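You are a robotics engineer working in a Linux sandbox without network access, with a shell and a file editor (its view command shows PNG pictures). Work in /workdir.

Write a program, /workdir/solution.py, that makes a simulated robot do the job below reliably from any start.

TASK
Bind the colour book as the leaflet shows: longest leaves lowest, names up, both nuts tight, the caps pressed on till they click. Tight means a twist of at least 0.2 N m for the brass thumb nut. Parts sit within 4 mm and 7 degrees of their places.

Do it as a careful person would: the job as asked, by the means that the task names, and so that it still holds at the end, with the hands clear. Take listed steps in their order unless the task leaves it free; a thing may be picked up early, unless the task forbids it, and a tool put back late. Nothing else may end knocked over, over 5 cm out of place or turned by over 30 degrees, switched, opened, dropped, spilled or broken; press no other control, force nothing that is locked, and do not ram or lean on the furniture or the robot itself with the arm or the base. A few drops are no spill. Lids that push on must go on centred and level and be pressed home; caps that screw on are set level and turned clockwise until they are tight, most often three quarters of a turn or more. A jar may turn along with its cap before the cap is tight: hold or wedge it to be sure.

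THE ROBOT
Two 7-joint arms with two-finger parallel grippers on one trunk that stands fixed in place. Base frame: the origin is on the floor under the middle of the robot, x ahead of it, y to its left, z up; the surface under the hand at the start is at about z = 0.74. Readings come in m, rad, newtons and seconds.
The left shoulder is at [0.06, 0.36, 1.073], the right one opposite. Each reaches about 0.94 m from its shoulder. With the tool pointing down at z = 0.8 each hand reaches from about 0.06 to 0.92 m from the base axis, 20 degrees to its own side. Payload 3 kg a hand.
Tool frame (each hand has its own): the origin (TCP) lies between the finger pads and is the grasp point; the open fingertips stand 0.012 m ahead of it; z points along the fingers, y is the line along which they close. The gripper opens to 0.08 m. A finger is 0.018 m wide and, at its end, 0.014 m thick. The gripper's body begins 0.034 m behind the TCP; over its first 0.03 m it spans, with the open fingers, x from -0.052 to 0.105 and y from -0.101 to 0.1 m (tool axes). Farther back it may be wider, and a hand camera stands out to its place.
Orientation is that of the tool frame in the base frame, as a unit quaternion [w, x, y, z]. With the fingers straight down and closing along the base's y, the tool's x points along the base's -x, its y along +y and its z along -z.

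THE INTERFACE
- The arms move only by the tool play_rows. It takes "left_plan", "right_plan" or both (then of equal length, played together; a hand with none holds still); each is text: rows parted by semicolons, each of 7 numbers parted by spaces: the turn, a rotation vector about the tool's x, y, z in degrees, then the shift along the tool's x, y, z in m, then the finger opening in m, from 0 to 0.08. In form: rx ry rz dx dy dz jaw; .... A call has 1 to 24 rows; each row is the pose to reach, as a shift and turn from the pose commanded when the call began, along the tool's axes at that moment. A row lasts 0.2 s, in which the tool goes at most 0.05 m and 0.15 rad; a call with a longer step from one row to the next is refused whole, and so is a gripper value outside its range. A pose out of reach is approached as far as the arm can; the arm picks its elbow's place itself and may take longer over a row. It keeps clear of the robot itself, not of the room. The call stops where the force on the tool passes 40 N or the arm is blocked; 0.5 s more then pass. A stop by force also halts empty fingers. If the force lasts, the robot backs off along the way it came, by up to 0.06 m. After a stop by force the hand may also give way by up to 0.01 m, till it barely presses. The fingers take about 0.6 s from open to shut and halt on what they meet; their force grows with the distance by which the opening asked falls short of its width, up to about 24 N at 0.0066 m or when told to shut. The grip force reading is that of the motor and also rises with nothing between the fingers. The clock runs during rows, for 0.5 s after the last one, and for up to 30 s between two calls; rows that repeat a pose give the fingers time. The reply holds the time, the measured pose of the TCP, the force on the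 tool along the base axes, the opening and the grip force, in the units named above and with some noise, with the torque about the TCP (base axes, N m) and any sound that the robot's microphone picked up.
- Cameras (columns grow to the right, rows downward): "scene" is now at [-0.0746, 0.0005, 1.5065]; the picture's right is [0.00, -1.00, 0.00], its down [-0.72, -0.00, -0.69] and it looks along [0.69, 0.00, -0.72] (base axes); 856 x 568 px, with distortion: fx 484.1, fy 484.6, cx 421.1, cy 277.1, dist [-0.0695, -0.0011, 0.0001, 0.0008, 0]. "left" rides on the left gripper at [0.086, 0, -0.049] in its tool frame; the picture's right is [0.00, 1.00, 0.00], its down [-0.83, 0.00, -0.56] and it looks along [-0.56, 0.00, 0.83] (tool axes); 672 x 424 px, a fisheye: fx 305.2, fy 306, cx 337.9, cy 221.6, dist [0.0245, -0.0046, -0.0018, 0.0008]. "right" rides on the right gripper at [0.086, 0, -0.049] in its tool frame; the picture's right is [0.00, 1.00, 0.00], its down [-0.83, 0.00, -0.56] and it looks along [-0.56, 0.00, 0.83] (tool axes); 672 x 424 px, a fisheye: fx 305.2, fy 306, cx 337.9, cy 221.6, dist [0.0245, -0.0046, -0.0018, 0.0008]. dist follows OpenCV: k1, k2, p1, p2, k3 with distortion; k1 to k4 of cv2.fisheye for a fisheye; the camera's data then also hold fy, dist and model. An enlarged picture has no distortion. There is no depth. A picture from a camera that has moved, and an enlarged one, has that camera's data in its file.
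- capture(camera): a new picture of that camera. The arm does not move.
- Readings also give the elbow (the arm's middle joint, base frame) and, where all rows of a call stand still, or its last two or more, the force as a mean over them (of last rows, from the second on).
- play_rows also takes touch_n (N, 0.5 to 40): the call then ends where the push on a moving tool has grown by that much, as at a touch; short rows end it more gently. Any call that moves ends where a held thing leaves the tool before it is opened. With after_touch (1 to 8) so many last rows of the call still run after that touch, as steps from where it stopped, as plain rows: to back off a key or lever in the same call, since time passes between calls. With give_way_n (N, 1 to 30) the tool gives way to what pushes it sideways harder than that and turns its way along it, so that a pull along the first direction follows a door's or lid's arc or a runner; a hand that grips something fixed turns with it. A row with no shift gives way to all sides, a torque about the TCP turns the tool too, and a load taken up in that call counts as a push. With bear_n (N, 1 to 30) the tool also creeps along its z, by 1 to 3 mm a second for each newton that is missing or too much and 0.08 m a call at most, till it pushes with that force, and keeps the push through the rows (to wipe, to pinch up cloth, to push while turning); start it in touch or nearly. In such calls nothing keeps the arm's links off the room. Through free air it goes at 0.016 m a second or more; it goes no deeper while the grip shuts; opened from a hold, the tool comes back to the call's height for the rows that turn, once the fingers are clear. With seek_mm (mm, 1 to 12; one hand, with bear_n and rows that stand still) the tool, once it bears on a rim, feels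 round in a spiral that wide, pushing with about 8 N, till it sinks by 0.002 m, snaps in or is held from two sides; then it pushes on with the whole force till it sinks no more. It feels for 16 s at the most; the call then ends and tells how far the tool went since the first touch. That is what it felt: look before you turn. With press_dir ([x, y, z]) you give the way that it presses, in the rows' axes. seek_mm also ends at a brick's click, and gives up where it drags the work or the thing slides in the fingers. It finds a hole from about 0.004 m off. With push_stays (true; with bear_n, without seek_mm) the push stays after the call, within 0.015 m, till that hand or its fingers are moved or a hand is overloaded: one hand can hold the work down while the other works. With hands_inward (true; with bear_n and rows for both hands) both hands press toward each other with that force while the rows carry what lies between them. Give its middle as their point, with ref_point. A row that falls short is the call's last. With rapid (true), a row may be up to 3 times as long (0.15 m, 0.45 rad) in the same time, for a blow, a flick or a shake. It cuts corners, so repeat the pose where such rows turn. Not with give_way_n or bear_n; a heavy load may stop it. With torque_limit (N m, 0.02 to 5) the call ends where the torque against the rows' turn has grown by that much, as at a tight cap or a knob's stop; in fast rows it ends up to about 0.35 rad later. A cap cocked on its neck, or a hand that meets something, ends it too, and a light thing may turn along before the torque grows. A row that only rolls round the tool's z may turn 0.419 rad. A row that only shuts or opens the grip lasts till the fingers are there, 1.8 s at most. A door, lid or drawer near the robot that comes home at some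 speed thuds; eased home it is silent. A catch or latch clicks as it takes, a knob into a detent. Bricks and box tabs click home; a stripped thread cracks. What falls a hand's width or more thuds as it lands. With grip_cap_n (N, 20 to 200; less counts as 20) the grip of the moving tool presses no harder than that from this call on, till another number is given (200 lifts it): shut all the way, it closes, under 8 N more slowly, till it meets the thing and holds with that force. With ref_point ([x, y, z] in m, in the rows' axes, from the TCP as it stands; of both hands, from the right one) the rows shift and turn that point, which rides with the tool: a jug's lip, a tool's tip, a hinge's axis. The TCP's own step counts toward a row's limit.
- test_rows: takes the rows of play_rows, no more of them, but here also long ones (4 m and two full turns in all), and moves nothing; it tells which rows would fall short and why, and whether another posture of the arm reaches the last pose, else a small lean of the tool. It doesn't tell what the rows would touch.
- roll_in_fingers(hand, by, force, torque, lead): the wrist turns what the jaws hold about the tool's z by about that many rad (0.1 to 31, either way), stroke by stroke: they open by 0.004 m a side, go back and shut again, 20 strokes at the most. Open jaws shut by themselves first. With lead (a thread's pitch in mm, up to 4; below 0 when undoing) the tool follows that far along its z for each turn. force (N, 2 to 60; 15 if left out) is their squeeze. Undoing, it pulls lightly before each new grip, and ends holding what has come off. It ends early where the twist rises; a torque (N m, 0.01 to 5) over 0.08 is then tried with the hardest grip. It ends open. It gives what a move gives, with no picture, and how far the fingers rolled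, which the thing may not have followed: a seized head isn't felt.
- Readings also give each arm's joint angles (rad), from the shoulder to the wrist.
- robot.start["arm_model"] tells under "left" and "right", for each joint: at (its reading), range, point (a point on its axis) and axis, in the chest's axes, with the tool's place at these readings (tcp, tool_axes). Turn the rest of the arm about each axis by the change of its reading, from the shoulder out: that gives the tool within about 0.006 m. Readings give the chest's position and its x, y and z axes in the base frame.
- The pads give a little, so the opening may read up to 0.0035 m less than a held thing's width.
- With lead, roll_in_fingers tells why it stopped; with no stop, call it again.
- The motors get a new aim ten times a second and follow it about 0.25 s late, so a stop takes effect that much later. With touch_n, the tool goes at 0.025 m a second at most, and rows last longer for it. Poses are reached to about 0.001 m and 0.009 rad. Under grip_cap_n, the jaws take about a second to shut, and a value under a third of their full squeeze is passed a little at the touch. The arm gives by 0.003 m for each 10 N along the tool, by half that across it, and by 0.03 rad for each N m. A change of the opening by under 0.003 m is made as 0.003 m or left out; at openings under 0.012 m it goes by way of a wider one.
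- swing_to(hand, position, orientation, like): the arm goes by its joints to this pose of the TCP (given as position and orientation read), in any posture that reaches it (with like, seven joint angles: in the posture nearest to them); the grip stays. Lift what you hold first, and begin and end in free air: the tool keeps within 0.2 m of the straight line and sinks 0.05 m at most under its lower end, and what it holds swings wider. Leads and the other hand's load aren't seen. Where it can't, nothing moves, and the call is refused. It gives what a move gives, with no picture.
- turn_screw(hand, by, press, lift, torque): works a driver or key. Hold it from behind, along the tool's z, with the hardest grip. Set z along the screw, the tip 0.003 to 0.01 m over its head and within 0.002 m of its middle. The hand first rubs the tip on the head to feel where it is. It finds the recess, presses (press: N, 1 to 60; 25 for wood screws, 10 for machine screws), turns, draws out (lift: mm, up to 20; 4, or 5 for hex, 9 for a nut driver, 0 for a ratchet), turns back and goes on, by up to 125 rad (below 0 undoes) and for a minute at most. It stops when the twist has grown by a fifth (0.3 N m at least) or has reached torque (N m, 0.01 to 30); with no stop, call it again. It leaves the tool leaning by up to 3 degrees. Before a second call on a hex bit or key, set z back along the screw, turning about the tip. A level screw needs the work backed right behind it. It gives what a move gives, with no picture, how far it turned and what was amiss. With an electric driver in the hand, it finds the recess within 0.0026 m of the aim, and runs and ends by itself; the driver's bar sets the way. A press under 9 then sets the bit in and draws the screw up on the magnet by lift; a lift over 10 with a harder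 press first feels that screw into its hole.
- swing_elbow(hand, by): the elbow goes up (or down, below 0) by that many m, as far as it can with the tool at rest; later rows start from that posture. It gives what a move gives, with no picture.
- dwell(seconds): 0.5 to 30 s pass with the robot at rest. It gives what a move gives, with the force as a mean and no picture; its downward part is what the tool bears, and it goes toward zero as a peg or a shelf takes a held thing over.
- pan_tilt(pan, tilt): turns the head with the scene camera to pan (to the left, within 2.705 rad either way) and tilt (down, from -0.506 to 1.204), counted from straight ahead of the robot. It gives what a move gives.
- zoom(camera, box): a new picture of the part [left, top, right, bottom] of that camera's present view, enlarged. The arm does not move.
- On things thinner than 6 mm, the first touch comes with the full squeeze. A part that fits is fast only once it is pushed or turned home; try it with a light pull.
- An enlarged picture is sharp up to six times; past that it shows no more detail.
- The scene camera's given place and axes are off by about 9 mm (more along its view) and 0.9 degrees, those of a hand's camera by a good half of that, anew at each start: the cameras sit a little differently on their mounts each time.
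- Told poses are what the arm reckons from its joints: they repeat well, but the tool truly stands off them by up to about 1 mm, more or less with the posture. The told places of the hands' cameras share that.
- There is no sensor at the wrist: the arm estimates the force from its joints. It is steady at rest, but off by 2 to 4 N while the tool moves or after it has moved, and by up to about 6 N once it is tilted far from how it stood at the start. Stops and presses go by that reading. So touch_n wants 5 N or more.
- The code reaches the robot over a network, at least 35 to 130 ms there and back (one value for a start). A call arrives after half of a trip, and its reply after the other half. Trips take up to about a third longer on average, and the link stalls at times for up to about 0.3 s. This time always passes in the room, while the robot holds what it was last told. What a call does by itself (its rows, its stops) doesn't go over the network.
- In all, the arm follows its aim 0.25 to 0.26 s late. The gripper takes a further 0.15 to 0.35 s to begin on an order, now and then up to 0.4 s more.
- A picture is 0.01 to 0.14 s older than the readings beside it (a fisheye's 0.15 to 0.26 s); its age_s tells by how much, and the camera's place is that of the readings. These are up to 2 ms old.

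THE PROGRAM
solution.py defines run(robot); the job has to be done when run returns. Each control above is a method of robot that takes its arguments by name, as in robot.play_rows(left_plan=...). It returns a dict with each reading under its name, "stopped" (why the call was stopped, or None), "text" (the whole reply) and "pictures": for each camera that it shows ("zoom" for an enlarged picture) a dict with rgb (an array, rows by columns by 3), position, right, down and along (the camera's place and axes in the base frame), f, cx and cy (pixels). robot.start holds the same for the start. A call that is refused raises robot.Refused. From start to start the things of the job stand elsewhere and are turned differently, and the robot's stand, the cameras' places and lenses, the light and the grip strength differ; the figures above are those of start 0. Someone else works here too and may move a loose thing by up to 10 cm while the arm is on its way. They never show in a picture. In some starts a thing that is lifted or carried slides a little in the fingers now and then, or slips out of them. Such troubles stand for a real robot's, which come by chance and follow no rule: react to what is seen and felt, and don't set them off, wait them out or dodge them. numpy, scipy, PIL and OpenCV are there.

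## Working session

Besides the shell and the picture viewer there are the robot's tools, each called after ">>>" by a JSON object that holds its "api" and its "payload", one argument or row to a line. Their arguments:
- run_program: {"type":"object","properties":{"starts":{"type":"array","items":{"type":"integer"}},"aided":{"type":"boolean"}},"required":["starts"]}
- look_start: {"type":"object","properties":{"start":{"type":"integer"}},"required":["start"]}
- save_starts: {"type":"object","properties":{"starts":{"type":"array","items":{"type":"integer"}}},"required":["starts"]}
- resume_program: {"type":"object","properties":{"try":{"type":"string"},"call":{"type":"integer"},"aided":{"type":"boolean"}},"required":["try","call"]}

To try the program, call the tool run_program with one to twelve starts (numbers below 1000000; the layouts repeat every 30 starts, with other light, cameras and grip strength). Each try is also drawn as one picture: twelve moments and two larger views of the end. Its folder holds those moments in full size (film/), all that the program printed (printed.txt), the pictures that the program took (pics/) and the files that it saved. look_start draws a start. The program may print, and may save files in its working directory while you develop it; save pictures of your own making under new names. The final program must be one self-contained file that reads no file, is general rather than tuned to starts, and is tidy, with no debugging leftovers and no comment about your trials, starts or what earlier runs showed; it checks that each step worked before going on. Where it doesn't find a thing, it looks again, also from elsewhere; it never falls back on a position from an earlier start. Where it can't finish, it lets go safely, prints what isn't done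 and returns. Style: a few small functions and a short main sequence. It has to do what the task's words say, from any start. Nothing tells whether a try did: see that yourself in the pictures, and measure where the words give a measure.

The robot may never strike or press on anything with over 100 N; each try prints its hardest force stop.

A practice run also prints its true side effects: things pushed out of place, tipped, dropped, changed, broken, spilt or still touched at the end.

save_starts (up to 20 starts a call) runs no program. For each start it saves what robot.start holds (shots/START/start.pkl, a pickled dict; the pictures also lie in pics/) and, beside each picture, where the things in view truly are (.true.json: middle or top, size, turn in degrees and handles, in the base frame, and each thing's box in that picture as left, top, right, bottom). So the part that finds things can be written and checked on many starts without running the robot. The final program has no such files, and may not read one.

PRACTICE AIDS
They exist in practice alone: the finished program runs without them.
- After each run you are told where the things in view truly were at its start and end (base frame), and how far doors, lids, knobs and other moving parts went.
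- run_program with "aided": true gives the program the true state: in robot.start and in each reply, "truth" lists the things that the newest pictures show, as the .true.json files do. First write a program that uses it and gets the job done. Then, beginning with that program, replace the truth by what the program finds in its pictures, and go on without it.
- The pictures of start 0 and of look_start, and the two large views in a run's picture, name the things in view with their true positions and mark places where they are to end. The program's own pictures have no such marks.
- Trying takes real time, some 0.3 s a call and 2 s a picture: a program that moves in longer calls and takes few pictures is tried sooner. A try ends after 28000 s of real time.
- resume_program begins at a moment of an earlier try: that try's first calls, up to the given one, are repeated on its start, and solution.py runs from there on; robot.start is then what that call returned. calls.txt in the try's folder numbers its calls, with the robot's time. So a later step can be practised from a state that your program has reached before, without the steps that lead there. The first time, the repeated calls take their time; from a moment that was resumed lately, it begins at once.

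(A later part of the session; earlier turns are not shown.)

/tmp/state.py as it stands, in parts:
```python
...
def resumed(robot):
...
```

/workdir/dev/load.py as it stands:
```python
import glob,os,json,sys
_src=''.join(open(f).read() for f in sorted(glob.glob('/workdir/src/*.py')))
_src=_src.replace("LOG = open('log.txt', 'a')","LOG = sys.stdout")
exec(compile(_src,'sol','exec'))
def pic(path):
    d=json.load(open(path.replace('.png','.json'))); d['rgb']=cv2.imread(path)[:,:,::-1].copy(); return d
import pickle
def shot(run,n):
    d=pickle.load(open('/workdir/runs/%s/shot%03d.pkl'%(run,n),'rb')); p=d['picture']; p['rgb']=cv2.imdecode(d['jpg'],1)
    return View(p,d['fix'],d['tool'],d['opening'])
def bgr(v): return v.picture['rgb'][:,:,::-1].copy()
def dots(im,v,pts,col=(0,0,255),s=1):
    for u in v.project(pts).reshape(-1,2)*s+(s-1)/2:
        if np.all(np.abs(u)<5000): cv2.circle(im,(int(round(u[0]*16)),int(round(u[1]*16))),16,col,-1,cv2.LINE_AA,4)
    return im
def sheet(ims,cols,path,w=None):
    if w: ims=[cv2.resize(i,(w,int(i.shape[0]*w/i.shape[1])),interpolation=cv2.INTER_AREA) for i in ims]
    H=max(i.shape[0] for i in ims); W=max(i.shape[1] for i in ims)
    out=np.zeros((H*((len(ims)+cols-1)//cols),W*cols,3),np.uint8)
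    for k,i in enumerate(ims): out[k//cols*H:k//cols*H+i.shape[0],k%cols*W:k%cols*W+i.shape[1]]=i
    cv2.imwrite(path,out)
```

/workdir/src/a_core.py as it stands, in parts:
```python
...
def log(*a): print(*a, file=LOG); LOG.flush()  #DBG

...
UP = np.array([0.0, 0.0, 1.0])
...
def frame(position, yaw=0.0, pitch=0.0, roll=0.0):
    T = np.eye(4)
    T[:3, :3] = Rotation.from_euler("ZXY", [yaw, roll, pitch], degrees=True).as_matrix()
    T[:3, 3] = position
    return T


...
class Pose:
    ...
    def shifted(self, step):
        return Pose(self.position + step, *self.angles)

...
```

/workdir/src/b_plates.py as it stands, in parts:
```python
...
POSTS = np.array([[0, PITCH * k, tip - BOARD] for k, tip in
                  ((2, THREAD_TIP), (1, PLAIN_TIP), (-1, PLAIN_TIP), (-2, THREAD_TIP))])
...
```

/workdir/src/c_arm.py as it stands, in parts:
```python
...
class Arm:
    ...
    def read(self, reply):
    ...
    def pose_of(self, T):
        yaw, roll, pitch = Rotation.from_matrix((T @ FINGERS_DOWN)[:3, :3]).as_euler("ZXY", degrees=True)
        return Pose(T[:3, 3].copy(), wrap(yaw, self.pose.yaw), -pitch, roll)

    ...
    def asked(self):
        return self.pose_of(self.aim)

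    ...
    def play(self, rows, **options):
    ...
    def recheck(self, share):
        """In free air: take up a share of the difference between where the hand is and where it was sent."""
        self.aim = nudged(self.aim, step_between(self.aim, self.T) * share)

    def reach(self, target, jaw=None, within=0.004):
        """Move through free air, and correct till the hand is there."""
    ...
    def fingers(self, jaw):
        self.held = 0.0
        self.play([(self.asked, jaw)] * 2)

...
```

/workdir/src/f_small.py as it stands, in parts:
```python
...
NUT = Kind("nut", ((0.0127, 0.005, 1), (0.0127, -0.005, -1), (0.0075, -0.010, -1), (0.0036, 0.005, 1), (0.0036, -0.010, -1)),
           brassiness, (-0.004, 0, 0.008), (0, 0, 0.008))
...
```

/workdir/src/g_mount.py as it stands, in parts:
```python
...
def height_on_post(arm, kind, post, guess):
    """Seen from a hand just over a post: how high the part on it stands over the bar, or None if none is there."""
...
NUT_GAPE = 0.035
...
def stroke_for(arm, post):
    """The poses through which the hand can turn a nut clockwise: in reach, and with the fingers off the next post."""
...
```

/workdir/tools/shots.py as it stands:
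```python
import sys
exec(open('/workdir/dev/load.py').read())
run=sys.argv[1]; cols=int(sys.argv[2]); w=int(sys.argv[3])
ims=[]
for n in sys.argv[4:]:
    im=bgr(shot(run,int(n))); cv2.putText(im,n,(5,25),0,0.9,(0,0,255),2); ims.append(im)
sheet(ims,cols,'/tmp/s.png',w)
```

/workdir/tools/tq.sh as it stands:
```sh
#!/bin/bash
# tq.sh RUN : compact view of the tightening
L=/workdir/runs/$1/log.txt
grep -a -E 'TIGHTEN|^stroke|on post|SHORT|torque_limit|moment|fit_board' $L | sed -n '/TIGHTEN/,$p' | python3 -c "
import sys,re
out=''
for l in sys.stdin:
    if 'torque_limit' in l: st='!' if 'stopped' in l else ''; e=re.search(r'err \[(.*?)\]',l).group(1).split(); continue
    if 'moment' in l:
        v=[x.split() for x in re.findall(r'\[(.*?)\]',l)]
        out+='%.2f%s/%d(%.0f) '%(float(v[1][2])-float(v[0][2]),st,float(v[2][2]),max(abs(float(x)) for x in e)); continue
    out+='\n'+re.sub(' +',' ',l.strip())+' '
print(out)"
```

>>> {"api": "resume_program", "payload": {
  "try": "031_start4",
  "call": 433
}}

```text
start 4: the program crashed; ended at 1109 s after 189 calls; force stops 0; side effects: book orange1 is still touched; picture: runs/036_start4/film.png
truly, at the start (base frame, m): clay shade leaf middle [0.796, 0.272, 0.759], turned -90.0 degrees; sage shade leaf middle [0.653, 0.272, 0.759], turned -90.0 degrees; pine shade leaf middle [0.781, 0.198, 0.759], turned -90.0 degrees; mist shade leaf middle [0.638, 0.198, 0.759], turned -90.0 degrees; peach shade leaf middle [0.819, 0.124, 0.759], turned -90.0 degrees; brick shade leaf middle [0.675, 0.124, 0.759], turned -90.0 degrees; moss shade leaf middle [0.804, 0.05, 0.759], turned -90.0 degrees; amber shade leaf middle [0.661, 0.05, 0.759], turned -90.0 degrees; willow shade leaf middle [0.819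, -0.21, 0.759], turned -90.0 degrees; ivy shade leaf middle [0.675, -0.21, 0.759], turned -90.0 degrees; rust shade leaf middle [0.781, -0.284, 0.759], turned -90.0 degrees; shell shade leaf middle [0.638, -0.284, 0.759], turned -90.0 degrees; fern shade leaf middle [0.796, -0.358, 0.759], turned -90.0 degrees; apricot shade leaf middle [0.653, -0.358, 0.759], turned -90.0 degrees; clamp bar middle [0.588, -0.08, 0.76], turned -90.0 degrees; brass thumb nut middle [0.78, -0.435, 0.756], turned 30.0 degrees
truly, at the end (base frame, m): clay shade leaf middle [0.739, -0.124, 0.773], turned -97.0 degrees; sage shade leaf middle [0.76, -0.058, 0.783], turned -93.0 degrees; pine shade leaf middle [0.73, -0.055, 0.763], turned -94.0 degrees; mist shade leaf middle [0.775, -0.059, 0.793], turned -92.0 degrees; peach shade leaf middle [0.76, -0.128, 0.788], turned -95.0 degrees; brick shade leaf middle [0.731, -0.123, 0.768], turned -97.0 degrees; moss shade leaf middle [0.752, -0.058, 0.778], turned -92.0 degrees; amber shade leaf middle [0.746, -0.126, 0.778], turned -96.0 degrees; willow shade leaf middle [0.767, -0.058, 0.788], turned -92.0 degrees; ivy shade leaf middle [0.738, -0.056, 0.768], turned -94.0 degrees; rust shade leaf middle [0.724, -0.122, 0.763], turned -97.0 degrees; shell shade leaf middle [0.768, -0.129, 0.793], turned -95.0 degrees; fern shade leaf middle [0.745, -0.057, 0.773], turned -93.0 degrees; apricot shade leaf middle [0.754, -0.127, 0.783], turned -96.0 degrees; clamp bar middle [0.791, -0.095, 0.799], turned -96.0 degrees; brass thumb nut middle [0.786, -0.142, 0.816], turned 142.0 degrees
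Traceback (most recent call last):
  File "solution.py", line 1476, in run
    tighten(arm, post)
    ~~~~~~~^^^^^^^^^^^
  File "solution.py", line 1419, in tighten
    stops = stops + 1 if turn_nut(arm, stroke) else 0
                         ~~~~~~~~^^^^^^^^^^^^^
  File "solution.py", line 1398, in turn_nut
    raise Trouble("the fingers miss a nut")
<run_path>.Trouble: the fingers miss a nut
```

```bash
cd /workdir; R=$(ls runs | tail -1); echo $R; tools/tq.sh $R
```

```text
036_start4

TIGHTEN left 
fit_board [ 0.7813 -0.0808 0.7612] -0.07 96 0.98 
stroke [137.9278 -30. 0. ] [ 81.9278 -30. 0. ] 15 
on post [0.9788 0.3041 6.0081] -0.03/16(1) -0.32/15(1) -0.11/15(1) -0.10/15(1) -0.29/15(1) -0.17/14(1) 0.11/15(1) 0.09/15(1) -0.05/15(1) 0.02/14(0) -0.06/14(1) -0.09/14(1) 0.01/14(1) -0.02/14(1) 0.08/13(1) 0.02/13(1) -0.11/13(1) -0.13/14(1) -0.12/14(1) 0.23/14(1) 0.20/14(1) 0.05/13(1) -0.22/13(2) 0.17/14(2) 0.14/14(2) 0.05/14(2) 0.12/14(2) 0.36/14(2) 0.15/15(2) 0.05/14(2) -0.06/15(2) -0.03/14(2) -0.01/14(2) -0.21/15(2) 0.03/15(2) -0.07/15(2) -0.18/15(2) 0.28/16(2) 0.07/15(2) 0.11/15(2) 0.05/15(2) 0.03/15(2) -0.12/14(2) 0.07/15(2) 0.07/15(2) -0.12/15(2) -0.09/14(2) 0.24/15(2) 0.14!/3(3) -0.23/14(4) 0.32!/2(1) -0.17!/3(6) 
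```

```bash
cd /workdir; R=036_start4; grep -a -E '^ +[lr] [0-9]+ err|moment' runs/$R/log.txt | sed -E 's/ j \[[^]]*\]//; s/ +/ /g; s/\[ /[/g; s/ \]/]/g; s/\{.torque_limit.: 0.[0-9]*\}/T/; s/stopped in row ([0-9]+).*/STOP \1/' > /tmp/l.txt; sed -n '7,28p' /tmp/l.txt; echo ...; sed -n '100,112p' /tmp/l.txt; echo ...; tail -38 /tmp/l.txt
```

```text
 r 8 err [-0.3 -0.2 7.7] 0.1 -0.0 at [0.643 -0.1358 0.7813] -143 -15 0.1 f [-0.6 -0.9 1.] w 0.0 728.2 {'touch_n': 6} STOP 5
 r 5 err [0.6 0.5 7.7] 0.0 -0.4 at [0.6436 -0.1353 0.7807] -143 -15 0.2 f [-6.6 -2.5 16.8] w 0.0 729.8 
 l 15 err [-1. -0.6 0.6] -0.3 -0.1 at [0.7795 -0.0311 0.8706] 110 -30 0.2 f [-0.4 0.5 0.4] w 0.0351 733.4 
 l 4 err [-0.5 -0.3 0.3] -0.3 -0.1 at [0.78 -0.0308 0.8466] 110 -30 0.2 f [-1.9 0.4 0.9] w 0.0351 734.8 
 l 6 err [-0.8 -0. 0.2] 0.2 -0.1 at [0.7797 -0.0305 0.8215] 110 -30 0.2 f [0.1 0.4 3.2] w 0.0351 738.6 {'touch_n': 8} 
 l 6 err [-0.7 -0.2 -0.3] 0.1 -0.4 at [0.7788 -0.0314 0.821] 138 -30 -0.1 f [-0.8 0.2 1.5] w 0.0351 741.6 
 l 2 err [0.5 0.1 0.5] 0.1 0.0 at [0.78 -0.0311 0.8218] 138 -30 0.2 f [-0.4 2. 2.4] w 0.0265 743.0 
 l 9 err [-0.9 -0.3 0.6] -0.4 0.2 at [0.7808 -0.0307 0.8219] 81 -30 0.1 f [-4.3 -2.9 4.4] w 0.0265 745.4 T 
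 moment [0.18 0.02 0.17] [0.22 -0.06 0.14] [-3.6 -1.2 16.1]
 l 9 err [-0.4 -0. -0.2] 0.0 0.1 at [0.7791 -0.0312 0.8211] 138 -30 0.2 f [-0.4 0.5 0.6] w 0.0354 748.4 
 l 2 err [0.8 0.5 0.4] 0.1 0.1 at [0.7803 -0.0307 0.8217] 138 -30 0.1 f [0.6 2.2 2.4] w 0.0257 749.8 
 l 9 err [-1.4 -0.4 0.4] -0.1 0.1 at [0.7803 -0.0308 0.8217] 82 -30 0.2 f [-2.6 -0.1 2.8] w 0.0257 752.2 T 
 moment [0.05 0.24 0.21] [0.03 0.04 -0.11] [-2.8 -0.8 15.6]
 l 9 err [-0.1 0.3 0.2] 0.2 -0.0 at [0.7794 -0.0309 0.8215] 138 -30 -0.1 f [-0.4 -1. -0.3] w 0.0356 755.0 
 l 2 err [0.3 1.4 -0.6] 0.2 0.1 at [0.7798 -0.0298 0.8207] 138 -30 -0.0 f [-0.3 0.7 -0.7] w 0.0246 756.4 
 l 9 err [-1.2 -0.3 -0.2] -0.3 0.2 at [0.7805 -0.0307 0.8211] 82 -30 0.2 f [-3.5 -0.7 1.7] w 0.0246 758.8 T 
 moment [0.22 -0.06 0.29] [0.23 0.06 0.18] [-3.1 -0.7 15.9]
 l 9 err [-0.6 0.3 -0.2] -0.2 -0.1 at [0.7789 -0.0309 0.8211] 138 -30 0.1 f [-0.3 -0.5 0.5] w 0.0346 761.6 
 l 2 err [1. 0.9 0.2] -0.2 -0.0 at [0.7805 -0.0303 0.8215] 138 -30 -0.0 f [0.3 1. 2.1] w 0.0259 763.2 
 l 9 err [-0.9 0.1 0.1] -0.5 0.3 at [0.7808 -0.0303 0.8214] 81 -30 0.2 f [-4.5 2.5 4.1] w 0.0246 765.6 T 
 moment [0.18 -0.05 0.21] [0.06 -0.1 0.11] [-2.7 -0.5 15.5]
 l 9 err [0.2 -0. 0.] 0.2 0.3 at [0.7797 -0.0312 0.8213] 138 -30 -0.2 f [-1.1 0.4 0.1] w 0.0346 768.9 
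...
 l 10 err [0.1 0.2 -0.4] 0.1 0.1 at [0.7796 -0.031 0.8209] 138 -30 -0.0 f [-0.2 1.5 3.] w 0.0346 891.9 
 l 2 err [0.9 2.1 0.1] 0.2 -0.0 at [0.7804 -0.0291 0.8214] 138 -30 -0.3 f [2.2 5.2 2.5] w 0.0254 893.2 
 l 9 err [0.6 1.7 0.1] -0.1 0.1 at [0.7823 -0.0287 0.8214] 82 -30 -0.2 f [0.5 2. 1.1] w 0.0246 895.6 T 
 moment [-0.09 0.16 0.24] [0.12 -0.04 0.02] [-0.5 0.8 13.8]
 l 9 err [-0.2 0.2 -0.5] -0.2 0.1 at [0.7793 -0.031 0.8208] 138 -30 -0.0 f [-0.5 2.2 1.6] w 0.0346 898.2 
 l 2 err [0.7 2.3 -0.2] -0.0 -0.0 at [0.7802 -0.0289 0.8211] 138 -30 -0.1 f [-0.3 2.7 1.9] w 0.0254 899.6 
 l 9 err [1.1 1.9 0.1] -0.1 0.2 at [0.7828 -0.0285 0.8214] 82 -30 -0.1 f [2.7 3.3 2.5] w 0.0246 902.0 T 
 moment [-0.04 -0.04 0.04] [0.29 0.13 0.21] [-0.8 -0.1 14.5]
 l 9 err [-0.4 -0.2 -0.2] 0.1 0.0 at [0.7791 -0.0314 0.8211] 138 -30 0.2 f [0.3 0.6 2.4] w 0.0354 905.7 
 l 2 err [1.1 2. -0.1] -0.1 0.0 at [0.7806 -0.0292 0.8212] 138 -30 0.0 f [-1. 0.6 1.3] w 0.0257 907.1 
 l 9 err [1.4 2.1 -0.1] -0.0 0.0 at [0.7831 -0.0283 0.8212] 82 -30 -0.1 f [-2. 4.1 2.7] w 0.0246 909.5 T 
 moment [0.11 0.37 0.04] [0.11 0.06 0.18] [-0.5 0.3 14.]
 l 9 err [0.2 0.4 0.3] 0.0 0.1 at [0.7797 -0.0308 0.8216] 138 -30 -0.2 f [-1.6 0.4 1.8] w 0.0354 912.3 
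...
 l 10 err [-0.2 0.1 -0.3] -0.2 0.2 at [0.7793 -0.0311 0.821] 138 -30 0.2 f [-2.3 0.6 1.7] w 0.0354 1043.9 
 l 2 err [1.7 2.3 -0.2] -0.1 0.2 at [0.7812 -0.0289 0.8211] 138 -30 0.0 f [-0.5 2.8 3.8] w 0.0246 1045.3 
 l 9 err [0.7 1.8 -0.1] 0.0 0.2 at [0.7824 -0.0286 0.8212] 82 -30 -0.0 f [0.8 3.4 4.] w 0.0246 1047.7 T 
 moment [0.26 0.05 0.21] [0.28 -0.03 0.28] [-1.4 -0.4 15.]
 l 9 err [0.1 0.2 -0.9] -0.1 0.3 at [0.7796 -0.031 0.8204] 138 -30 -0.2 f [-0.9 2.7 0.] w 0.0354 1051.5 
 l 2 err [1.3 3. -0.1] 0.1 0.3 at [0.7808 -0.0282 0.8212] 138 -30 -0.2 f [1. 3.9 1.4] w 0.0246 1052.9 
 l 9 err [0.5 2.4 -0.2] -0.1 0.0 at [0.7822 -0.028 0.8211] 82 -30 -0.3 f [3.5 3.3 0.9] w 0.0246 1055.3 T 
 moment [-0.08 -0.03 0.18] [0.04 -0.01 0.25] [-2.1 -0.7 15.4]
 l 9 err [-0.3 0.5 -0.2] 0.0 0.3 at [0.7792 -0.0307 0.8211] 138 -30 -0.1 f [-2.1 2.3 -0.5] w 0.0354 1059.0 
 l 2 err [1.4 2.7 0.1] 0.0 0.1 at [0.7809 -0.0285 0.8214] 138 -30 -0.2 f [2.4 5.2 1.4] w 0.0246 1060.4 
 l 9 err [1.1 2.2 0.] -0.1 -0.1 at [0.7828 -0.0282 0.8213] 82 -30 -0.3 f [1.3 2.2 0.3] w 0.0246 1062.8 T 
 moment [-0.1 -0.09 0.32] [0.06 0.1 0.2] [-1.5 -0.9 15.5]
 l 9 err [-0. 0.1 -1.3] -0.3 -0.2 at [0.7795 -0.0311 0.82] 138 -30 -0.0 f [1.7 -0.4 2.2] w 0.0354 1067.0 
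 l 2 err [1.2 2.8 -1.1] 0.3 -0.1 at [0.7807 -0.0284 0.8202] 138 -30 -0.2 f [-0.1 6.4 1.8] w 0.0254 1068.4 
 l 9 err [1.2 1.8 -1.] 0.2 0.1 at [0.7829 -0.0286 0.8203] 82 -30 0.1 f [3. 4.4 3.2] w 0.0246 1070.8 T 
 moment [0.26 0.5 0.24] [-0.13 0.16 0.15] [-1.7 -0.2 14.7]
 l 9 err [0.3 0.3 -0.8] 0.1 0.2 at [0.7798 -0.0309 0.8205] 138 -30 0.1 f [-0.2 0.7 2.4] w 0.0354 1074.4 
 l 2 err [1.5 2.8 -0.8] 0.3 -0.1 at [0.781 -0.0284 0.8205] 138 -30 -0.2 f [4. 4.7 2.2] w 0.0251 1075.8 
 l 9 err [1.9 1.8 -0.7] 0.8 0.3 at [0.7836 -0.0286 0.8206] 83 -30 -0.3 f [5.5 0.2 1.8] w 0.0246 1078.2 T 
 moment [0. 0.17 0.18] [0.06 0.28 0.42] [-1.1 -1.1 15.9]
 l 10 err [-0.4 0.2 -0.3] 0.3 -0.0 at [0.7791 -0.031 0.821] 138 -30 0.2 f [-0.7 1. 1.4] w 0.0354 1081.9 
 l 2 err [1.8 2.5 -0.1] -0.0 -0.2 at [0.7813 -0.0287 0.8212] 138 -30 -0.1 f [3. 1.1 2.4] w 0.0254 1083.3 
 l 9 err [1. 2.9 0.2] 21.6 -0.1 at [0.7827 -0.0275 0.8215] 104 -30 -0.6 f [-1.5 3.6 2.4] w 0.0259 1085.3 T STOP 6
 moment [0.12 0.03 0.11] [-0.04 -0.05 0.25] [-1.3 1.3 3.3]
 r 5 err [0.6 0. 6.5] -0.0 -0.4 at [0.6451 -0.1346 0.7803] -143 -16 0.7 f [-6. -0.4 14.9] w 0.0 1087.0 
 l 7 err [0.3 -0.7 -0.3] 0.3 -0.0 at [0.7798 -0.0319 0.821] 138 -30 0.2 f [-0.7 -0.2 2.7] w 0.0351 1089.5 
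 l 2 err [2. 2. 0.2] -0.2 -0.0 at [0.7815 -0.0292 0.8215] 138 -30 -0.0 f [1.5 3.4 1.2] w 0.0259 1090.9 
 l 9 err [4. 4.2 1.7] -0.1 0.0 at [0.7857 -0.0262 0.823] 82 -30 -0.4 f [7.2 6.1 0.9] w 0.0246 1093.7 T 
 moment [0.19 0.19 0.3] [0.04 0.01 0.07] [-4.4 -0.3 14.2]
 l 9 err [-0.2 0.2 0.2] -0.0 0.0 at [0.7793 -0.031 0.8215] 138 -30 0.1 f [0. 1. 2.5] w 0.0354 1097.3 
 l 2 err [2. 2.3 -0.3] 0.1 -0.0 at [0.7815 -0.0289 0.821] 138 -30 0.0 f [2.5 1.4 3.1] w 0.0259 1098.7 
 l 9 err [0.8 0.3 -0.4] 34.4 0.3 at [0.7825 -0.0301 0.8209] 116 -30 -0.0 f [-1.5 0.3 2.9] w 0.0251 1100.4 T STOP 6
 moment [0.09 0.18 0.04] [0.11 0.08 0.36] [-1.9 1.1 2.9]
 r 5 err [-0.2 0.1 6.7] -0.0 -0.5 at [0.6454 -0.1349 0.7805] -143 -17 1.0 f [-7.2 -1.9 16.2] w 0.0 1102.0 
 l 5 err [0.4 0.5 1.] 0.2 0.1 at [0.7799 -0.0307 0.8223] 138 -30 -0.3 f [-2.3 -1.2 0.4] w 0.0348 1104.0 
 l 2 err [0.3 1.1 0.4] -0.0 -0.3 at [0.7798 -0.0301 0.8217] 138 -30 -0.1 f [-0.9 -0.5 2.1] w 0.0257 1105.4 
 l 9 err [4.6 6. 4.8] 0.3 0.1 at [0.7863 -0.0244 0.8261] 82 -30 -0.7 f [-0.4 0.2 1.8] w 0.0 1108.5 T STOP 9
 moment [0.08 -0.19 0.24] [0.13 0.28 0.07] [-2.4 -1.3 3.7]
```

```bash
cd /workdir; ls runs/036_start4/film | head -20; python3 tools/shots.py 036_start4 2 420 1 2
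```

```text
00_711s.png
01_748s.png
02_791s.png
03_791s.png
04_835s.png
05_879s.png
06_927s.png
07_978s.png
08_1031s.png
09_1031s.png
10_1085s.png
11_1109s.png
```

```bash
cd /workdir
grep -E ' 10(1[5-9]|2[0-9])\.' runs/036_start4/calls.txt
cat > dev/m11.py <<'E'


def run(robot):
    bench = resumed(robot)
    arm = bench.left
    arm.pose.yaw = 110; arm.pose = arm.pose_of(arm.T)
    arm.board = frame([0.7813, -0.0808, 0.7612], -0.07)
    post = POSTS[0]
    log('partner', arm.partner.force)
    arm.fingers(NUT_GAPE)
    arm.recheck(1.0)
    over = 0
    for n in range(14):
        stroke = stroke_for(arm, post)
        back = [pose for pose in stroke[::2][::-1] if pose.yaw > arm.asked.yaw]
        arm.play([(arm.asked, NUT_GAPE)] + [(pose, NUT_GAPE) for pose in back + stroke[:1]])
        arm.recheck(0.4)
        arm.play([(stroke[0], NUT_GAPE), (stroke[0], 0.0)])
        pulls = [arm.pose.position - stroke[0].position]
        log('X start w', arm.width, 'lag %.2f' % (arm.pose.yaw - stroke[0].yaw), 'm', arm.moment[2], pulls[0] * 1e3)
        for k in range(2, len(stroke), 2):
            arm.play([(stroke[k - 1], 0.0), (stroke[k], 0.0)])
            lag, m = arm.pose.yaw - stroke[k].yaw, [arm.moment[2]]
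            if k in (6, 14):
                for _ in range(2):
                    arm.read(robot.dwell(seconds=0.5)); m.append(arm.moment[2])
            pulls.append(arm.pose.position - stroke[k].position)
            log('X', k * 4, 'w', arm.width, 'lag %.2f %.2f' % (lag, arm.pose.yaw - stroke[k].yaw), 'm', np.array(m), 'pull', (pulls[-1] * 1e3).round(1), arm.force, arm.partner.force)
            over = over + 1 if lag > 0.65 else over
            if over >= 5: break
        arm.board = frame(0.6 * np.mean(pulls, 0) * [1, 1, 0]) @ arm.board
        log('X board', arm.board[:3, 3])
        if over >= 5: break
    arm.fingers(NUT_GAPE)
    arm.reach(arm.asked.shifted(0.025 * UP))
    height_on_post(arm, NUT, post, 0.002)
E
tools/res.sh 018_start4 dev/m11.py
```

```text
582 1015.5 s play_rows
583 1016.9 s play_rows
584 1019.3 s play_rows
585 1021.9 s play_rows
586 1023.3 s play_rows
587 1025.7 s play_rows
588 1029.5 s play_rows
```

>>> {"api": "resume_program", "payload": {
  "try": "036_start4",
  "call": 584
}}

```text
start 4: the program crashed; ended at 1085 s after 57 calls; force stops 0; side effects: book orange1 is still touched; book nut1 is still touched; picture: runs/037_start4/film.png
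truly, at the start (base frame, m): clay shade leaf middle [0.796, 0.272, 0.759], turned -90.0 degrees; sage shade leaf middle [0.653, 0.272, 0.759], turned -90.0 degrees; pine shade leaf middle [0.781, 0.198, 0.759], turned -90.0 degrees; mist shade leaf middle [0.638, 0.198, 0.759], turned -90.0 degrees; peach shade leaf middle [0.819, 0.124, 0.759], turned -90.0 degrees; brick shade leaf middle [0.675, 0.124, 0.759], turned -90.0 degrees; moss shade leaf middle [0.804, 0.05, 0.759], turned -90.0 degrees; amber shade leaf middle [0.661, 0.05, 0.759], turned -90.0 degrees; willow shade leaf middle [0.819, -0.21, 0.759], turned -90.0 degrees; ivy shade leaf middle [0.675, -0.21, 0.759], turned -90.0 degrees; rust shade leaf middle [0.781, -0.284, 0.759], turned -90.0 degrees; shell shade leaf middle [0.638, -0.284, 0.759], turned -90.0 degrees; fern shade leaf middle [0.796, -0.358, 0.759], turned -90.0 degrees; apricot shade leaf middle [0.653, -0.358, 0.759], turned -90.0 degrees; clamp bar middle [0.588, -0.08, 0.76], turned -90.0 degrees; brass thumb nut middle [0.78, -0.435, 0.756], turned 30.0 degrees
truly, at the end (base frame, m): clay shade leaf middle [0.736, -0.113, 0.773], turned -90.0 degrees; sage shade leaf middle [0.749, -0.044, 0.783], turned -86.0 degrees; pine shade leaf middle [0.719, -0.044, 0.763], turned -87.0 degrees; mist shade leaf middle [0.764, -0.043, 0.793], turned -85.0 degrees; peach shade leaf middle [0.758, -0.113, 0.788], turned -89.0 degrees; brick shade leaf middle [0.728, -0.113, 0.768], turned -90.0 degrees; moss shade leaf middle [0.741, -0.045, 0.778], turned -85.0 degrees; amber shade leaf middle [0.743, -0.113, 0.778], turned -89.0 degrees; willow shade leaf middle [0.756, -0.044, 0.788], turned -85.0 degrees; ivy shade leaf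 middle [0.727, -0.045, 0.768], turned -87.0 degrees; rust shade leaf middle [0.721, -0.112, 0.763], turned -90.0 degrees; shell shade leaf middle [0.765, -0.113, 0.793], turned -88.0 degrees; fern shade leaf middle [0.734, -0.045, 0.773], turned -86.0 degrees; apricot shade leaf middle [0.751, -0.113, 0.783], turned -89.0 degrees; clamp bar middle [0.784, -0.078, 0.799], turned -88.0 degrees; brass thumb nut middle [0.785, -0.125, 0.816], turned 149.0 degrees
Traceback (most recent call last):
  File "solution.py", line 1485, in run
    arm.play([(arm.asked, NUT_GAPE)] + [(pose, NUT_GAPE) for pose in back + stroke[:1]])
    ~~~~~~~~^^^^^^^^^^^^^^^^^^^^^^^^^^^^^^^^^^^^^^^^^^^^^^^^^^^^^^^^^^^^^^^^^^^^^^^^^^^^
  File "solution.py", line 526, in play
    reply = self.robot.play_rows(**self.plan(rows), **options)
Refused: row 2 steps farther than a row can; nothing moved
```

```bash
cd /workdir; R=$(ls runs | tail -1); echo $R; grep -a -E '^X|partner|on post' runs/$R/log.txt | sed -E 's/ +/ /g; s/\[ /[/g; s/ \]/]/g' | cut -c1-130
```

```text
037_start4
partner [-1.3 -1.2 15.8]
X start w 0.0246 lag 0.34 m 0.37 [1.3972 2.4249 -0.0583]
X 8 w 0.0246 lag 0.52 0.52 m [0.32] pull [1.2 2.3 -0.2] [3.8 2.4 2.7] [-1.4 -1.4 16.1]
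X 16 w 0.0246 lag 0.51 0.51 m [0.33] pull [1.1 2.1 -0.3] [2.3 4.5 1.2] [-1. -1.5 15.9]
X 24 w 0.0246 lag 0.24 0.24 m [0.25 0.22 0.23] pull [1. 1.9 -0.3] [1.3 3.7 3.2] [-1.4 -1.3 16.3]
X 32 w 0.0246 lag 0.24 0.24 m [0.22] pull [1. 1.8 -0.4] [3. 3.9 3.3] [-1.7 -1.4 16.4]
X 40 w 0.0246 lag 0.13 0.13 m [0.33] pull [0.7 2.1 -0.4] [2.5 1.3 0.9] [-2.1 -1.2 16.2]
X 48 w 0.0246 lag 0.33 0.33 m [0.17] pull [0.8 1.7 -0.3] [0. 3.5 1.8] [-1.7 -1.1 16.4]
X 56 w 0.0246 lag 0.36 0.26 m [0.1 0.1 0.11] pull [0.5 1.8 -0.1] [0.9 3.8 0.3] [-1.4 -1.2 16.1]
X board [0.7819 -0.0796 0.7612]
X start w 0.0254 lag 0.22 m 0.22 [0.7193 1.414 0.1417]
X 8 w 0.0246 lag 0.26 0.26 m [0.2] pull [0.5 1.4 -0.1] [-0.8 4.6 1.4] [-1.4 -1.3 15.9]
X 16 w 0.0246 lag 0.16 0.16 m [0.19] pull [0.5 1.2 -0.2] [0.2 3.4 2.6] [-1.7 -1.4 15.9]
X 24 w 0.0246 lag 0.29 0.29 m [0.02 0.02 0.01] pull [0.4 0.9 -0.2] [0.9 3.4 2.6] [-1.2 -1.2 15.7]
X 32 w 0.0246 lag -0.13 -0.13 m [0.05] pull [0.2 0.8 -0.2] [-0.4 2.4 2.5] [-1.2 -1. 15.9]
X 40 w 0.0246 lag 0.36 0.36 m [0.23] pull [-0.1 0.9 -0.2] [3.3 1.8 2.2] [-1.6 -1.2 16.2]
X 48 w 0.0246 lag 0.11 0.11 m [0.32] pull [-0.1 0.7 0.1] [-1.8 3.5 1.8] [-1.6 -0.9 16.2]
X 56 w 0.0246 lag -0.03 -0.03 m [0.34 0.34 0.34] pull [-0.2 0.6 0.2] [-0.8 3.2 2.2] [-1.2 -0.8 15.5]
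X board [0.782 -0.079 0.7612]
X start w 0.0254 lag 0.03 m 0.07 [0.4782 0.6246 -0.1583]
X 8 w 0.0246 lag -0.06 -0.06 m [0.3] pull [0.2 0.6 -0.3] [-0.3 5.6 1.] [-0.8 -0.6 15.6]
X 16 w 0.0246 lag -0.27 -0.27 m [0.22] pull [0.1 0.4 -0.4] [3.3 1.3 1.8] [-0.7 -0.8 15.8]
X 24 w 0.0246 lag 0.11 0.11 m [0.3 0.32 0.31] pull [0. 0.3 -0.4] [-1.4 -0.9 1.3] [-1.4 -1.4 16.4]
X 32 w 0.0246 lag 0.02 0.02 m [0.08] pull [-0.1 0.2 -0.6] [0. -1.3 3.5] [-0.9 -1.1 15.9]
X 40 w 0.0246 lag 0.08 0.08 m [0.12] pull [-0.1 0.1 -0.6] [0.2 1. 3.] [-0.6 -0.7 15.9]
X 48 w 0.0246 lag 0.07 0.07 m [0.23] pull [-0.3 0.1 -0.5] [-1.8 -0.8 -0.2] [-0.9 -0.7 16.2]
X 56 w 0.0246 lag -0.21 -0.21 m [0.12 0.12 0.11] pull [-0.6 0.4 -0.3] [2.3 0.6 2.1] [-0.9 -1. 15.7]
X board [0.782 -0.0788 0.7612]
X start w 0.0257 lag 0.08 m 0.2 [0.2967 0.9189 0.3417]
X 8 w 0.0246 lag 0.19 0.19 m [0.18] pull [-0.2 1.1 0.1] [1.1 1.7 4.4] [-0.4 -0.3 15.9]
X 16 w 0.0246 lag 0.03 0.03 m [0.09] pull [-0.2 0.9 0.] [0.2 5.1 4.7] [-0.4 -0.6 15.9]
X 24 w 0.0246 lag -0.15 -0.15 m [0.12 0.11 0.11] pull [-0.3 0.6 0.] [1.8 3. 1.5] [-0.9 -0.2 15.9]
X 32 w 0.0246 lag -0.13 -0.13 m [0.28] pull [-0.4 0.5 0.] [-1.3 0.1 1.6] [-1.2 -0.7 16.1]
X 40 w 0.0246 lag 0.10 0.10 m [0.21] pull [-0.6 0.3 -0.2] [-0.1 2.1 2.4] [-0.6 -0.3 15.7]
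X 48 w 0.0246 lag -0.04 -0.04 m [0.21] pull [-0.8 0.3 -0.1] [0.5 -2.2 4.1] [-0.9 -0.2 16.1]
X 56 w 0.0246 lag -0.03 -0.03 m [0.09 0.09 0.08] pull [-0.9 0.4 0.] [0.8 -1.7 5.1] [-1. -0.3 15.8]
X board [0.7818 -0.0784 0.7612]
```

```bash
cd /workdir
python3 - <<'E'
p='/workdir/dev/m11.py'; s=open(p).read()
s=s.replace("""    for n in range(14):
        stroke = stroke_for(arm, post)
""","""    stroke = stroke_for(arm, post)
    for n in range(14):
""").replace("arm.board = frame(0.6 * np.mean(pulls, 0) * [1, 1, 0]) @ arm.board","arm.board = frame(0.6 * np.mean(pulls, 0) * [1, 1, 0]) @ arm.board; stroke = [p.shifted(0.6 * np.mean(pulls, 0) * [1, 1, 0]) for p in stroke]")
s=s.replace("if k in (6, 14):","if False:").replace("[(arm.asked, NUT_GAPE)] + [(pose, NUT_GAPE) for pose in back + stroke[:1]]","[(arm.asked, NUT_GAPE)] + [(pose, NUT_GAPE) for pose in stroke[::-2]]")
open(p,'w').write(s)
E
tools/res.sh 018_start4 dev/m11.py
```

```text
(no output)
```

>>> {"api": "resume_program", "payload": {
  "try": "036_start4",
  "call": 584
}}

```text
start 4: the program ran to its end; ended at 1189 s after 133 calls; force stops 0; side effects: book orange1 is still touched; picture: runs/038_start4/film.png
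truly, at the start (base frame, m): clay shade leaf middle [0.796, 0.272, 0.759], turned -90.0 degrees; sage shade leaf middle [0.653, 0.272, 0.759], turned -90.0 degrees; pine shade leaf middle [0.781, 0.198, 0.759], turned -90.0 degrees; mist shade leaf middle [0.638, 0.198, 0.759], turned -90.0 degrees; peach shade leaf middle [0.819, 0.124, 0.759], turned -90.0 degrees; brick shade leaf middle [0.675, 0.124, 0.759], turned -90.0 degrees; moss shade leaf middle [0.804, 0.05, 0.759], turned -90.0 degrees; amber shade leaf middle [0.661, 0.05, 0.759], turned -90.0 degrees; willow shade leaf middle [0.819, -0.21, 0.759], turned -90.0 degrees; ivy shade leaf middle [0.675, -0.21, 0.759], turned -90.0 degrees; rust shade leaf middle [0.781, -0.284, 0.759], turned -90.0 degrees; shell shade leaf middle [0.638, -0.284, 0.759], turned -90.0 degrees; fern shade leaf middle [0.796, -0.358, 0.759], turned -90.0 degrees; apricot shade leaf middle [0.653, -0.358, 0.759], turned -90.0 degrees; clamp bar middle [0.588, -0.08, 0.76], turned -90.0 degrees; brass thumb nut middle [0.78, -0.435, 0.756], turned 30.0 degrees
truly, at the end (base frame, m): clay shade leaf middle [0.735, -0.112, 0.773], turned -89.0 degrees; sage shade leaf middle [0.748, -0.043, 0.783], turned -86.0 degrees; pine shade leaf middle [0.718, -0.044, 0.763], turned -87.0 degrees; mist shade leaf middle [0.763, -0.042, 0.793], turned -85.0 degrees; peach shade leaf middle [0.757, -0.113, 0.788], turned -88.0 degrees; brick shade leaf middle [0.728, -0.112, 0.768], turned -89.0 degrees; moss shade leaf middle [0.741, -0.044, 0.778], turned -85.0 degrees; amber shade leaf middle [0.742, -0.113, 0.778], turned -89.0 degrees; willow shade leaf middle [0.756, -0.043, 0.788], turned -85.0 degrees; ivy shade leaf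 middle [0.726, -0.044, 0.768], turned -86.0 degrees; rust shade leaf middle [0.721, -0.112, 0.763], turned -90.0 degrees; shell shade leaf middle [0.765, -0.113, 0.793], turned -88.0 degrees; fern shade leaf middle [0.733, -0.044, 0.773], turned -86.0 degrees; apricot shade leaf middle [0.75, -0.113, 0.783], turned -88.0 degrees; clamp bar middle [0.783, -0.076, 0.799], turned -89.0 degrees; brass thumb nut middle [0.785, -0.124, 0.816], turned 149.0 degrees
```

```bash
cd /workdir; R=$(ls runs | tail -1); echo $R; grep -a -E '^X|partner|on post' runs/$R/log.txt | sed -E 's/ +/ /g; s/\[ /[/g; s/ \]/]/g; s/lag (\S+) \S+ m/lag \1 m/' | cut -c1-110 | tail -n +38
```

```text
038_start4
X start w 0.0257 lag -0.06 m 0.09 [-0.6866 1.1916 -0.5583]
X 8 w 0.0246 lag -0.12 m [0.05] pull [-0.2 0.6 -0.5] [1.7 3. 2.1] [-1.7 -1.3 16.2]
X 16 w 0.0246 lag -0.24 m [0.15] pull [-0.2 0.4 -0.6] [0.9 3.9 3.2] [-2. -1.6 16.3]
X 24 w 0.0246 lag -0.01 m [0.21] pull [-0.3 0.3 -0.6] [2.5 3.7 4.5] [-2. -1.1 16.3]
X 32 w 0.0246 lag -0.19 m [0.28] pull [-0.8 0.3 -0.3] [-0.9 4.6 3.9] [-2.4 -1.5 16.2]
X 40 w 0.0246 lag -0.14 m [0.12] pull [-0.8 0.3 -0.3] [1. -1. 0.6] [-1.9 -0.6 16.4]
X 48 w 0.0246 lag -0.11 m [0.16] pull [-0.6 0.3 -0.7] [-1.4 1.3 1.3] [-2.2 -0.7 16.1]
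X 56 w 0.0246 lag -0.20 m [0.38] pull [-0.7 0.3 -0.6] [0.3 1.5 2.2] [-1. -0.2 15.6]
X board [0.7813 -0.0775 0.7612]
X start w 0.0254 lag 0.00 m 0.24 [0.0408 0.4156 0.0417]
X 8 w 0.0246 lag -0.11 m [0.08] pull [-0.2 0.4 -0.1] [0.5 2.2 1.4] [-1.8 -1.4 15.8]
X 16 w 0.0246 lag -0.41 m [0.03] pull [-0.3 0.3 -0.2] [1.7 5.3 1.3] [-1.7 -0.9 16.1]
X 24 w 0.0246 lag -0.08 m [0.05] pull [-0.3 0.1 -0.2] [1. 4. 0.4] [-1.5 -0.9 15.8]
X 32 w 0.0246 lag 0.00 m [0.03] pull [-0.6 0.3 -0.2] [0.9 1.4 0.2] [-1.4 -1. 15.4]
X 40 w 0.0246 lag -0.28 m [0.02] pull [-0.7 0.3 -0.2] [0.6 0.6 0.9] [-1.6 -0.8 15.7]
X 48 w 0.0246 lag -0.01 m [0.21] pull [-0.8 0.3 -0.1] [0.2 0.7 2.2] [-1.5 -0.6 15.7]
X 56 w 0.0246 lag -0.05 m [0.28] pull [-0.8 0. 0.] [-1.3 -1.6 0.4] [-1.6 -0.5 15.8]
X board [0.781 -0.0773 0.7612]
X start w 0.0254 lag -0.14 m 0.23 [0.0143 0.8603 0.3417]
X 8 w 0.0246 lag -0.09 m [0.3] pull [-0.4 1.2 0.3] [-0.6 4.2 2.6] [-1.7 -0.8 16.2]
X 16 w 0.0246 lag -0.16 m [0.27] pull [-0.4 1. 0.2] [-0.4 1.7 3.5] [-1.8 -0.6 16.4]
X 24 w 0.0246 lag -0.40 m [0.09] pull [-0.5 0.9 0.2] [2.2 3.8 3.4] [-1.8 -0.6 16.2]
X 32 w 0.0246 lag -0.13 m [0.21] pull [-0.5 0.6 0.2] [0. 1.2 2.2] [-1.4 -0.7 16.]
X 40 w 0.0246 lag -0.06 m [0.27] pull [-0.7 0.8 0.3] [2.1 2.3 0.] [-1.9 -0.9 16.3]
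X 48 w 0.0246 lag -0.04 m [0.38] pull [-0.7 0.7 0.2] [-2.4 3.6 2.7] [-2.3 -0.8 16.7]
X 56 w 0.0246 lag 0.17 m [0.28] pull [-0.8 0.7 0.3] [3.8 1.2 3.4] [-2.3 -0.8 16.5]
X board [0.7807 -0.0768 0.7612]
X start w 0.0257 lag 0.07 m 0.21 [0.7187 0.3556 0.5417]
X 8 w 0.0246 lag -0.18 m [0.27] pull [-0.5 1. 0.5] [-1.6 3. 3.] [-1.2 -1. 15.6]
X 16 w 0.0246 lag -0.20 m [0.18] pull [-0.6 0.8 0.4] [2.8 3.4 3.6] [-1. -0.8 15.6]
X 24 w 0.0246 lag -0.13 m [0.31] pull [-0.6 0.7 0.4] [-0.7 3.7 2.8] [-1. -0.8 15.9]
X 32 w 0.0246 lag 0.12 m [0.4] pull [-0.5 0.6 0.4] [1.9 2.5 1.1] [-1.3 -0.7 15.9]
X 40 w 0.0246 lag 0.12 m [0.34] pull [-0.5 0.5 0.4] [3.7 -1.5 2.3] [-1.6 -0.8 16.1]
X 48 w 0.0246 lag 0.21 m [0.53] pull [-0.5 -0.2 0.6] [-1.8 4.5 5.1] [-1.1 -0.6 15.6]
X 56 w 0.0246 lag 0.62 m [0.64] pull [-0.6 -0.2 0.7] [2.2 -1.2 -0.3] [-1.7 -0.6 15.9]
X board [0.7804 -0.0766 0.7612]
X start w 0.0254 lag -0.37 m 0.08 [0.1529 0.6863 0.2417]
X 8 w 0.0246 lag -0.03 m [0.14] pull [-0.3 0.8 0.1] [1.3 2.4 1.7] [-1. -0.7 15.5]
X 16 w 0.0246 lag 0.60 m [0.49] pull [0. 0.1 0.1] [0.1 3.1 1.9] [-1.1 -0.8 15.4]
X 24 w 0.0254 lag 0.43 m [0.52] pull [0. 0.3 0.1] [1.6 3.2 1.1] [-1.2 -0.8 15.6]
X 32 w 0.0259 lag 0.12 m [0.28] pull [-0. 1.3 0.2] [3. 4.5 1.] [-1.4 -1.2 15.8]
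X 40 w 0.0259 lag 0.30 m [0.27] pull [0. 1.6 0.5] [1.6 3.2 1.5] [-1.4 -1.1 15.8]
X 48 w 0.0257 lag 0.15 m [0.2] pull [0.7 2.6 0.9] [3.2 3.3 2.2] [-1.6 -1.1 15.8]
X 56 w 0.0246 lag -0.17 m [0.04] pull [1.1 3.3 1.3] [4.4 7.4 2.9] [-1.3 -0.8 15.4]
X board [0.7806 -0.0758 0.7612]
X start w 0.0259 lag -0.13 m 0.17 [-1.0784 0.2885 -0.1583]
X 8 w 0.0251 lag -0.39 m [0.27] pull [-0.8 0.3 -0.2] [-2.2 1.8 3.2] [-1.7 -1.4 15.6]
X 16 w 0.0246 lag 0.49 m [0.38] pull [-0.6 0.3 -0.3] [-0.9 3.6 2.9] [-1.3 -0.8 15.8]
X 24 w 0.0251 lag 0.38 m [0.45] pull [-0.4 0.2 -0.2] [-1.3 -0.9 1.2] [-1.4 -1. 15.3]
X 32 w 0.0259 lag 0.56 m [0.28] pull [-0.2 0.9 0.] [-0.3 0.5 3.1] [-2.2 -1.3 16.4]
X 40 w 0.0259 lag 0.06 m [0.32] pull [0.1 1.7 0.] [3.6 2.5 1.5] [-1.8 -1. 15.8]
X 48 w 0.0259 lag 0.05 m [0.29] pull [0.7 1.7 0.6] [0.7 3.3 1.] [-2.3 -0.9 16.3]
X 56 w 0.0248 lag 0.05 m [0.24] pull [1.3 2.8 0.8] [4.6 3.7 2.8] [-2.3 -1.4 16.]
X board [0.7805 -0.0752 0.7612]
X start w 0.0262 lag -0.21 m 0.34 [-0.6959 -0.5231 -0.0583]
X 8 w 0.0254 lag 0.07 m [0.27] pull [-0.8 -0.3 0.] [-2.2 1.3 2.5] [-1.7 -1.2 15.9]
X 16 w 0.0246 lag -0.22 m [0.1] pull [-0.8 0.8 -0.1] [-2.1 3.5 0.9] [-1.3 -1.2 15.3]
X 24 w 0.0251 lag 0.36 m [0.51] pull [-0.3 -0.2 -0.1] [-1.6 0. 0.6] [-1.9 -1.3 15.5]
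X 32 w 0.0257 lag 0.38 m [0.33] pull [-0.2 0.3 0.] [2. 0. 1.5] [-1.8 -1.4 15.8]
X 40 w 0.0259 lag 0.12 m [0.33] pull [-0. 1.8 0.1] [4.9 1.3 2.4] [-1.7 -1. 15.4]
X 48 w 0.0259 lag 0.21 m [0.4] pull [0.5 1.8 0.3] [2.5 2.4 1.7] [-1.8 -1.3 15.6]
X 56 w 0.0248 lag -0.07 m [0.26] pull [1.3 2.5 0.9] [5.5 2.5 2.6] [-2.3 -1.3 16.]
X board [0.7804 -0.0747 0.7612]
X start w 0.0262 lag -0.50 m 0.26 [-1.6179 -0.3852 -0.3583]
X 8 w 0.0254 lag -0.30 m [0.23] pull [-0.7 -0.4 -0.2] [-0.5 0.8 0.6] [-1.3 -1. 15.4]
X 16 w 0.0246 lag -0.39 m [0.13] pull [-1.1 0.3 -0.3] [-5. 4.9 1.6] [-2.1 -1.7 15.6]
X 24 w 0.0248 lag 0.22 m [0.41] pull [-0.5 -0.4 -0.2] [1.4 0. 0.7] [-2.1 -1.5 15.7]
X 32 w 0.0257 lag 0.44 m [0.43] pull [-0.1 0.1 -0.2] [-0.8 0. 1.8] [-1.8 -0.9 15.4]
X 40 w 0.0259 lag 0.32 m [0.37] pull [-0. 1.5 -0.1] [4.9 1.3 2.8] [-1.9 -1. 15.8]
X 48 w 0.0259 lag -0.00 m [0.36] pull [0.5 1.5 0.2] [1.5 2.6 2.1] [-1.9 -1. 15.6]
X 56 w 0.0251 lag -0.05 m [0.22] pull [1. 2.6 0.6] [5.9 2.2 2.4] [-2.3 -1.3 15.9]
X board [0.7802 -0.0743 0.7612]
X start w 0.0262 lag -0.32 m 0.17 [-0.8367 -0.9426 -0.5583]
X 8 w 0.0257 lag -0.10 m [0.26] pull [-0.6 -0.8 -0.5] [-3.6 -1.1 1.6] [-1.2 -1. 15.5]
X 16 w 0.0246 lag -0.48 m [0.3] pull [-1. -0.3 -0.5] [-7.2 -0.7 1.5] [-1.2 -0.6 15.3]
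X 24 w 0.0248 lag 0.47 m [0.62] pull [-0.5 -0.6 -0.6] [-0.5 -1.4 1.9] [-1.8 -1. 15.2]
X 32 w 0.0257 lag 0.26 m [0.62] pull [-0.3 0.1 -0.8] [-2.6 0.7 -0.1] [-1.1 -0.6 15.3]
X 40 w 0.0259 lag 0.13 m [0.28] pull [-0. 0.9 -0.2] [3.4 -1.1 0.7] [-1.5 -1. 15.5]
X 48 w 0.0259 lag 0.11 m [0.39] pull [0.4 1.5 0.1] [2. 5.3 0.3] [-1.6 -1.1 15.3]
X 56 w 0.0251 lag -0.05 m [0.27] pull [1.4 2.4 0.7] [2.5 4.7 4.6] [-1.3 -0.8 15.1]
X board [0.7801 -0.0742 0.7612]
X start w 0.0259 lag -0.11 m -0.04 [-1.1267 -0.7155 0.3417]
X 8 w 0.0257 lag -0.15 m [0.03] pull [-1.5 0.1 0.8] [-4.6 3.2 4.8] [-1.1 -1.4 15.1]
X 16 w 0.0246 lag -0.28 m [0.01] pull [-0.6 -0.1 0.8] [-1.9 3. 3.1] [-1.2 -1.1 15.2]
X 24 w 0.0246 lag 0.22 m [0.62] pull [-0.4 -0.2 0.7] [-2.6 -0.4 4.7] [-1. -0.7 15.]
X 32 w 0.0257 lag 0.20 m [0.51] pull [0. 0.1 0.9] [-1.7 2.2 3.9] [-1.3 -1.2 15.]
X 40 w 0.0259 lag 0.47 m [0.46] pull [0.1 1.5 0.7] [1.7 1.9 3.2] [-1.1 -1. 15.1]
X 48 w 0.0259 lag 0.11 m [0.41] pull [0.8 1.3 0.5] [1.9 1.9 3.4] [-1.7 -1.4 15.5]
X 56 w 0.0251 lag 0.03 m [0.1] pull [1.1 2.1 0.9] [5.3 -0.4 2.] [-2. -0.8 15.8]
X board [0.78 -0.0739 0.7612]
 on post [2.0575 -0.3904 0.5991]
```

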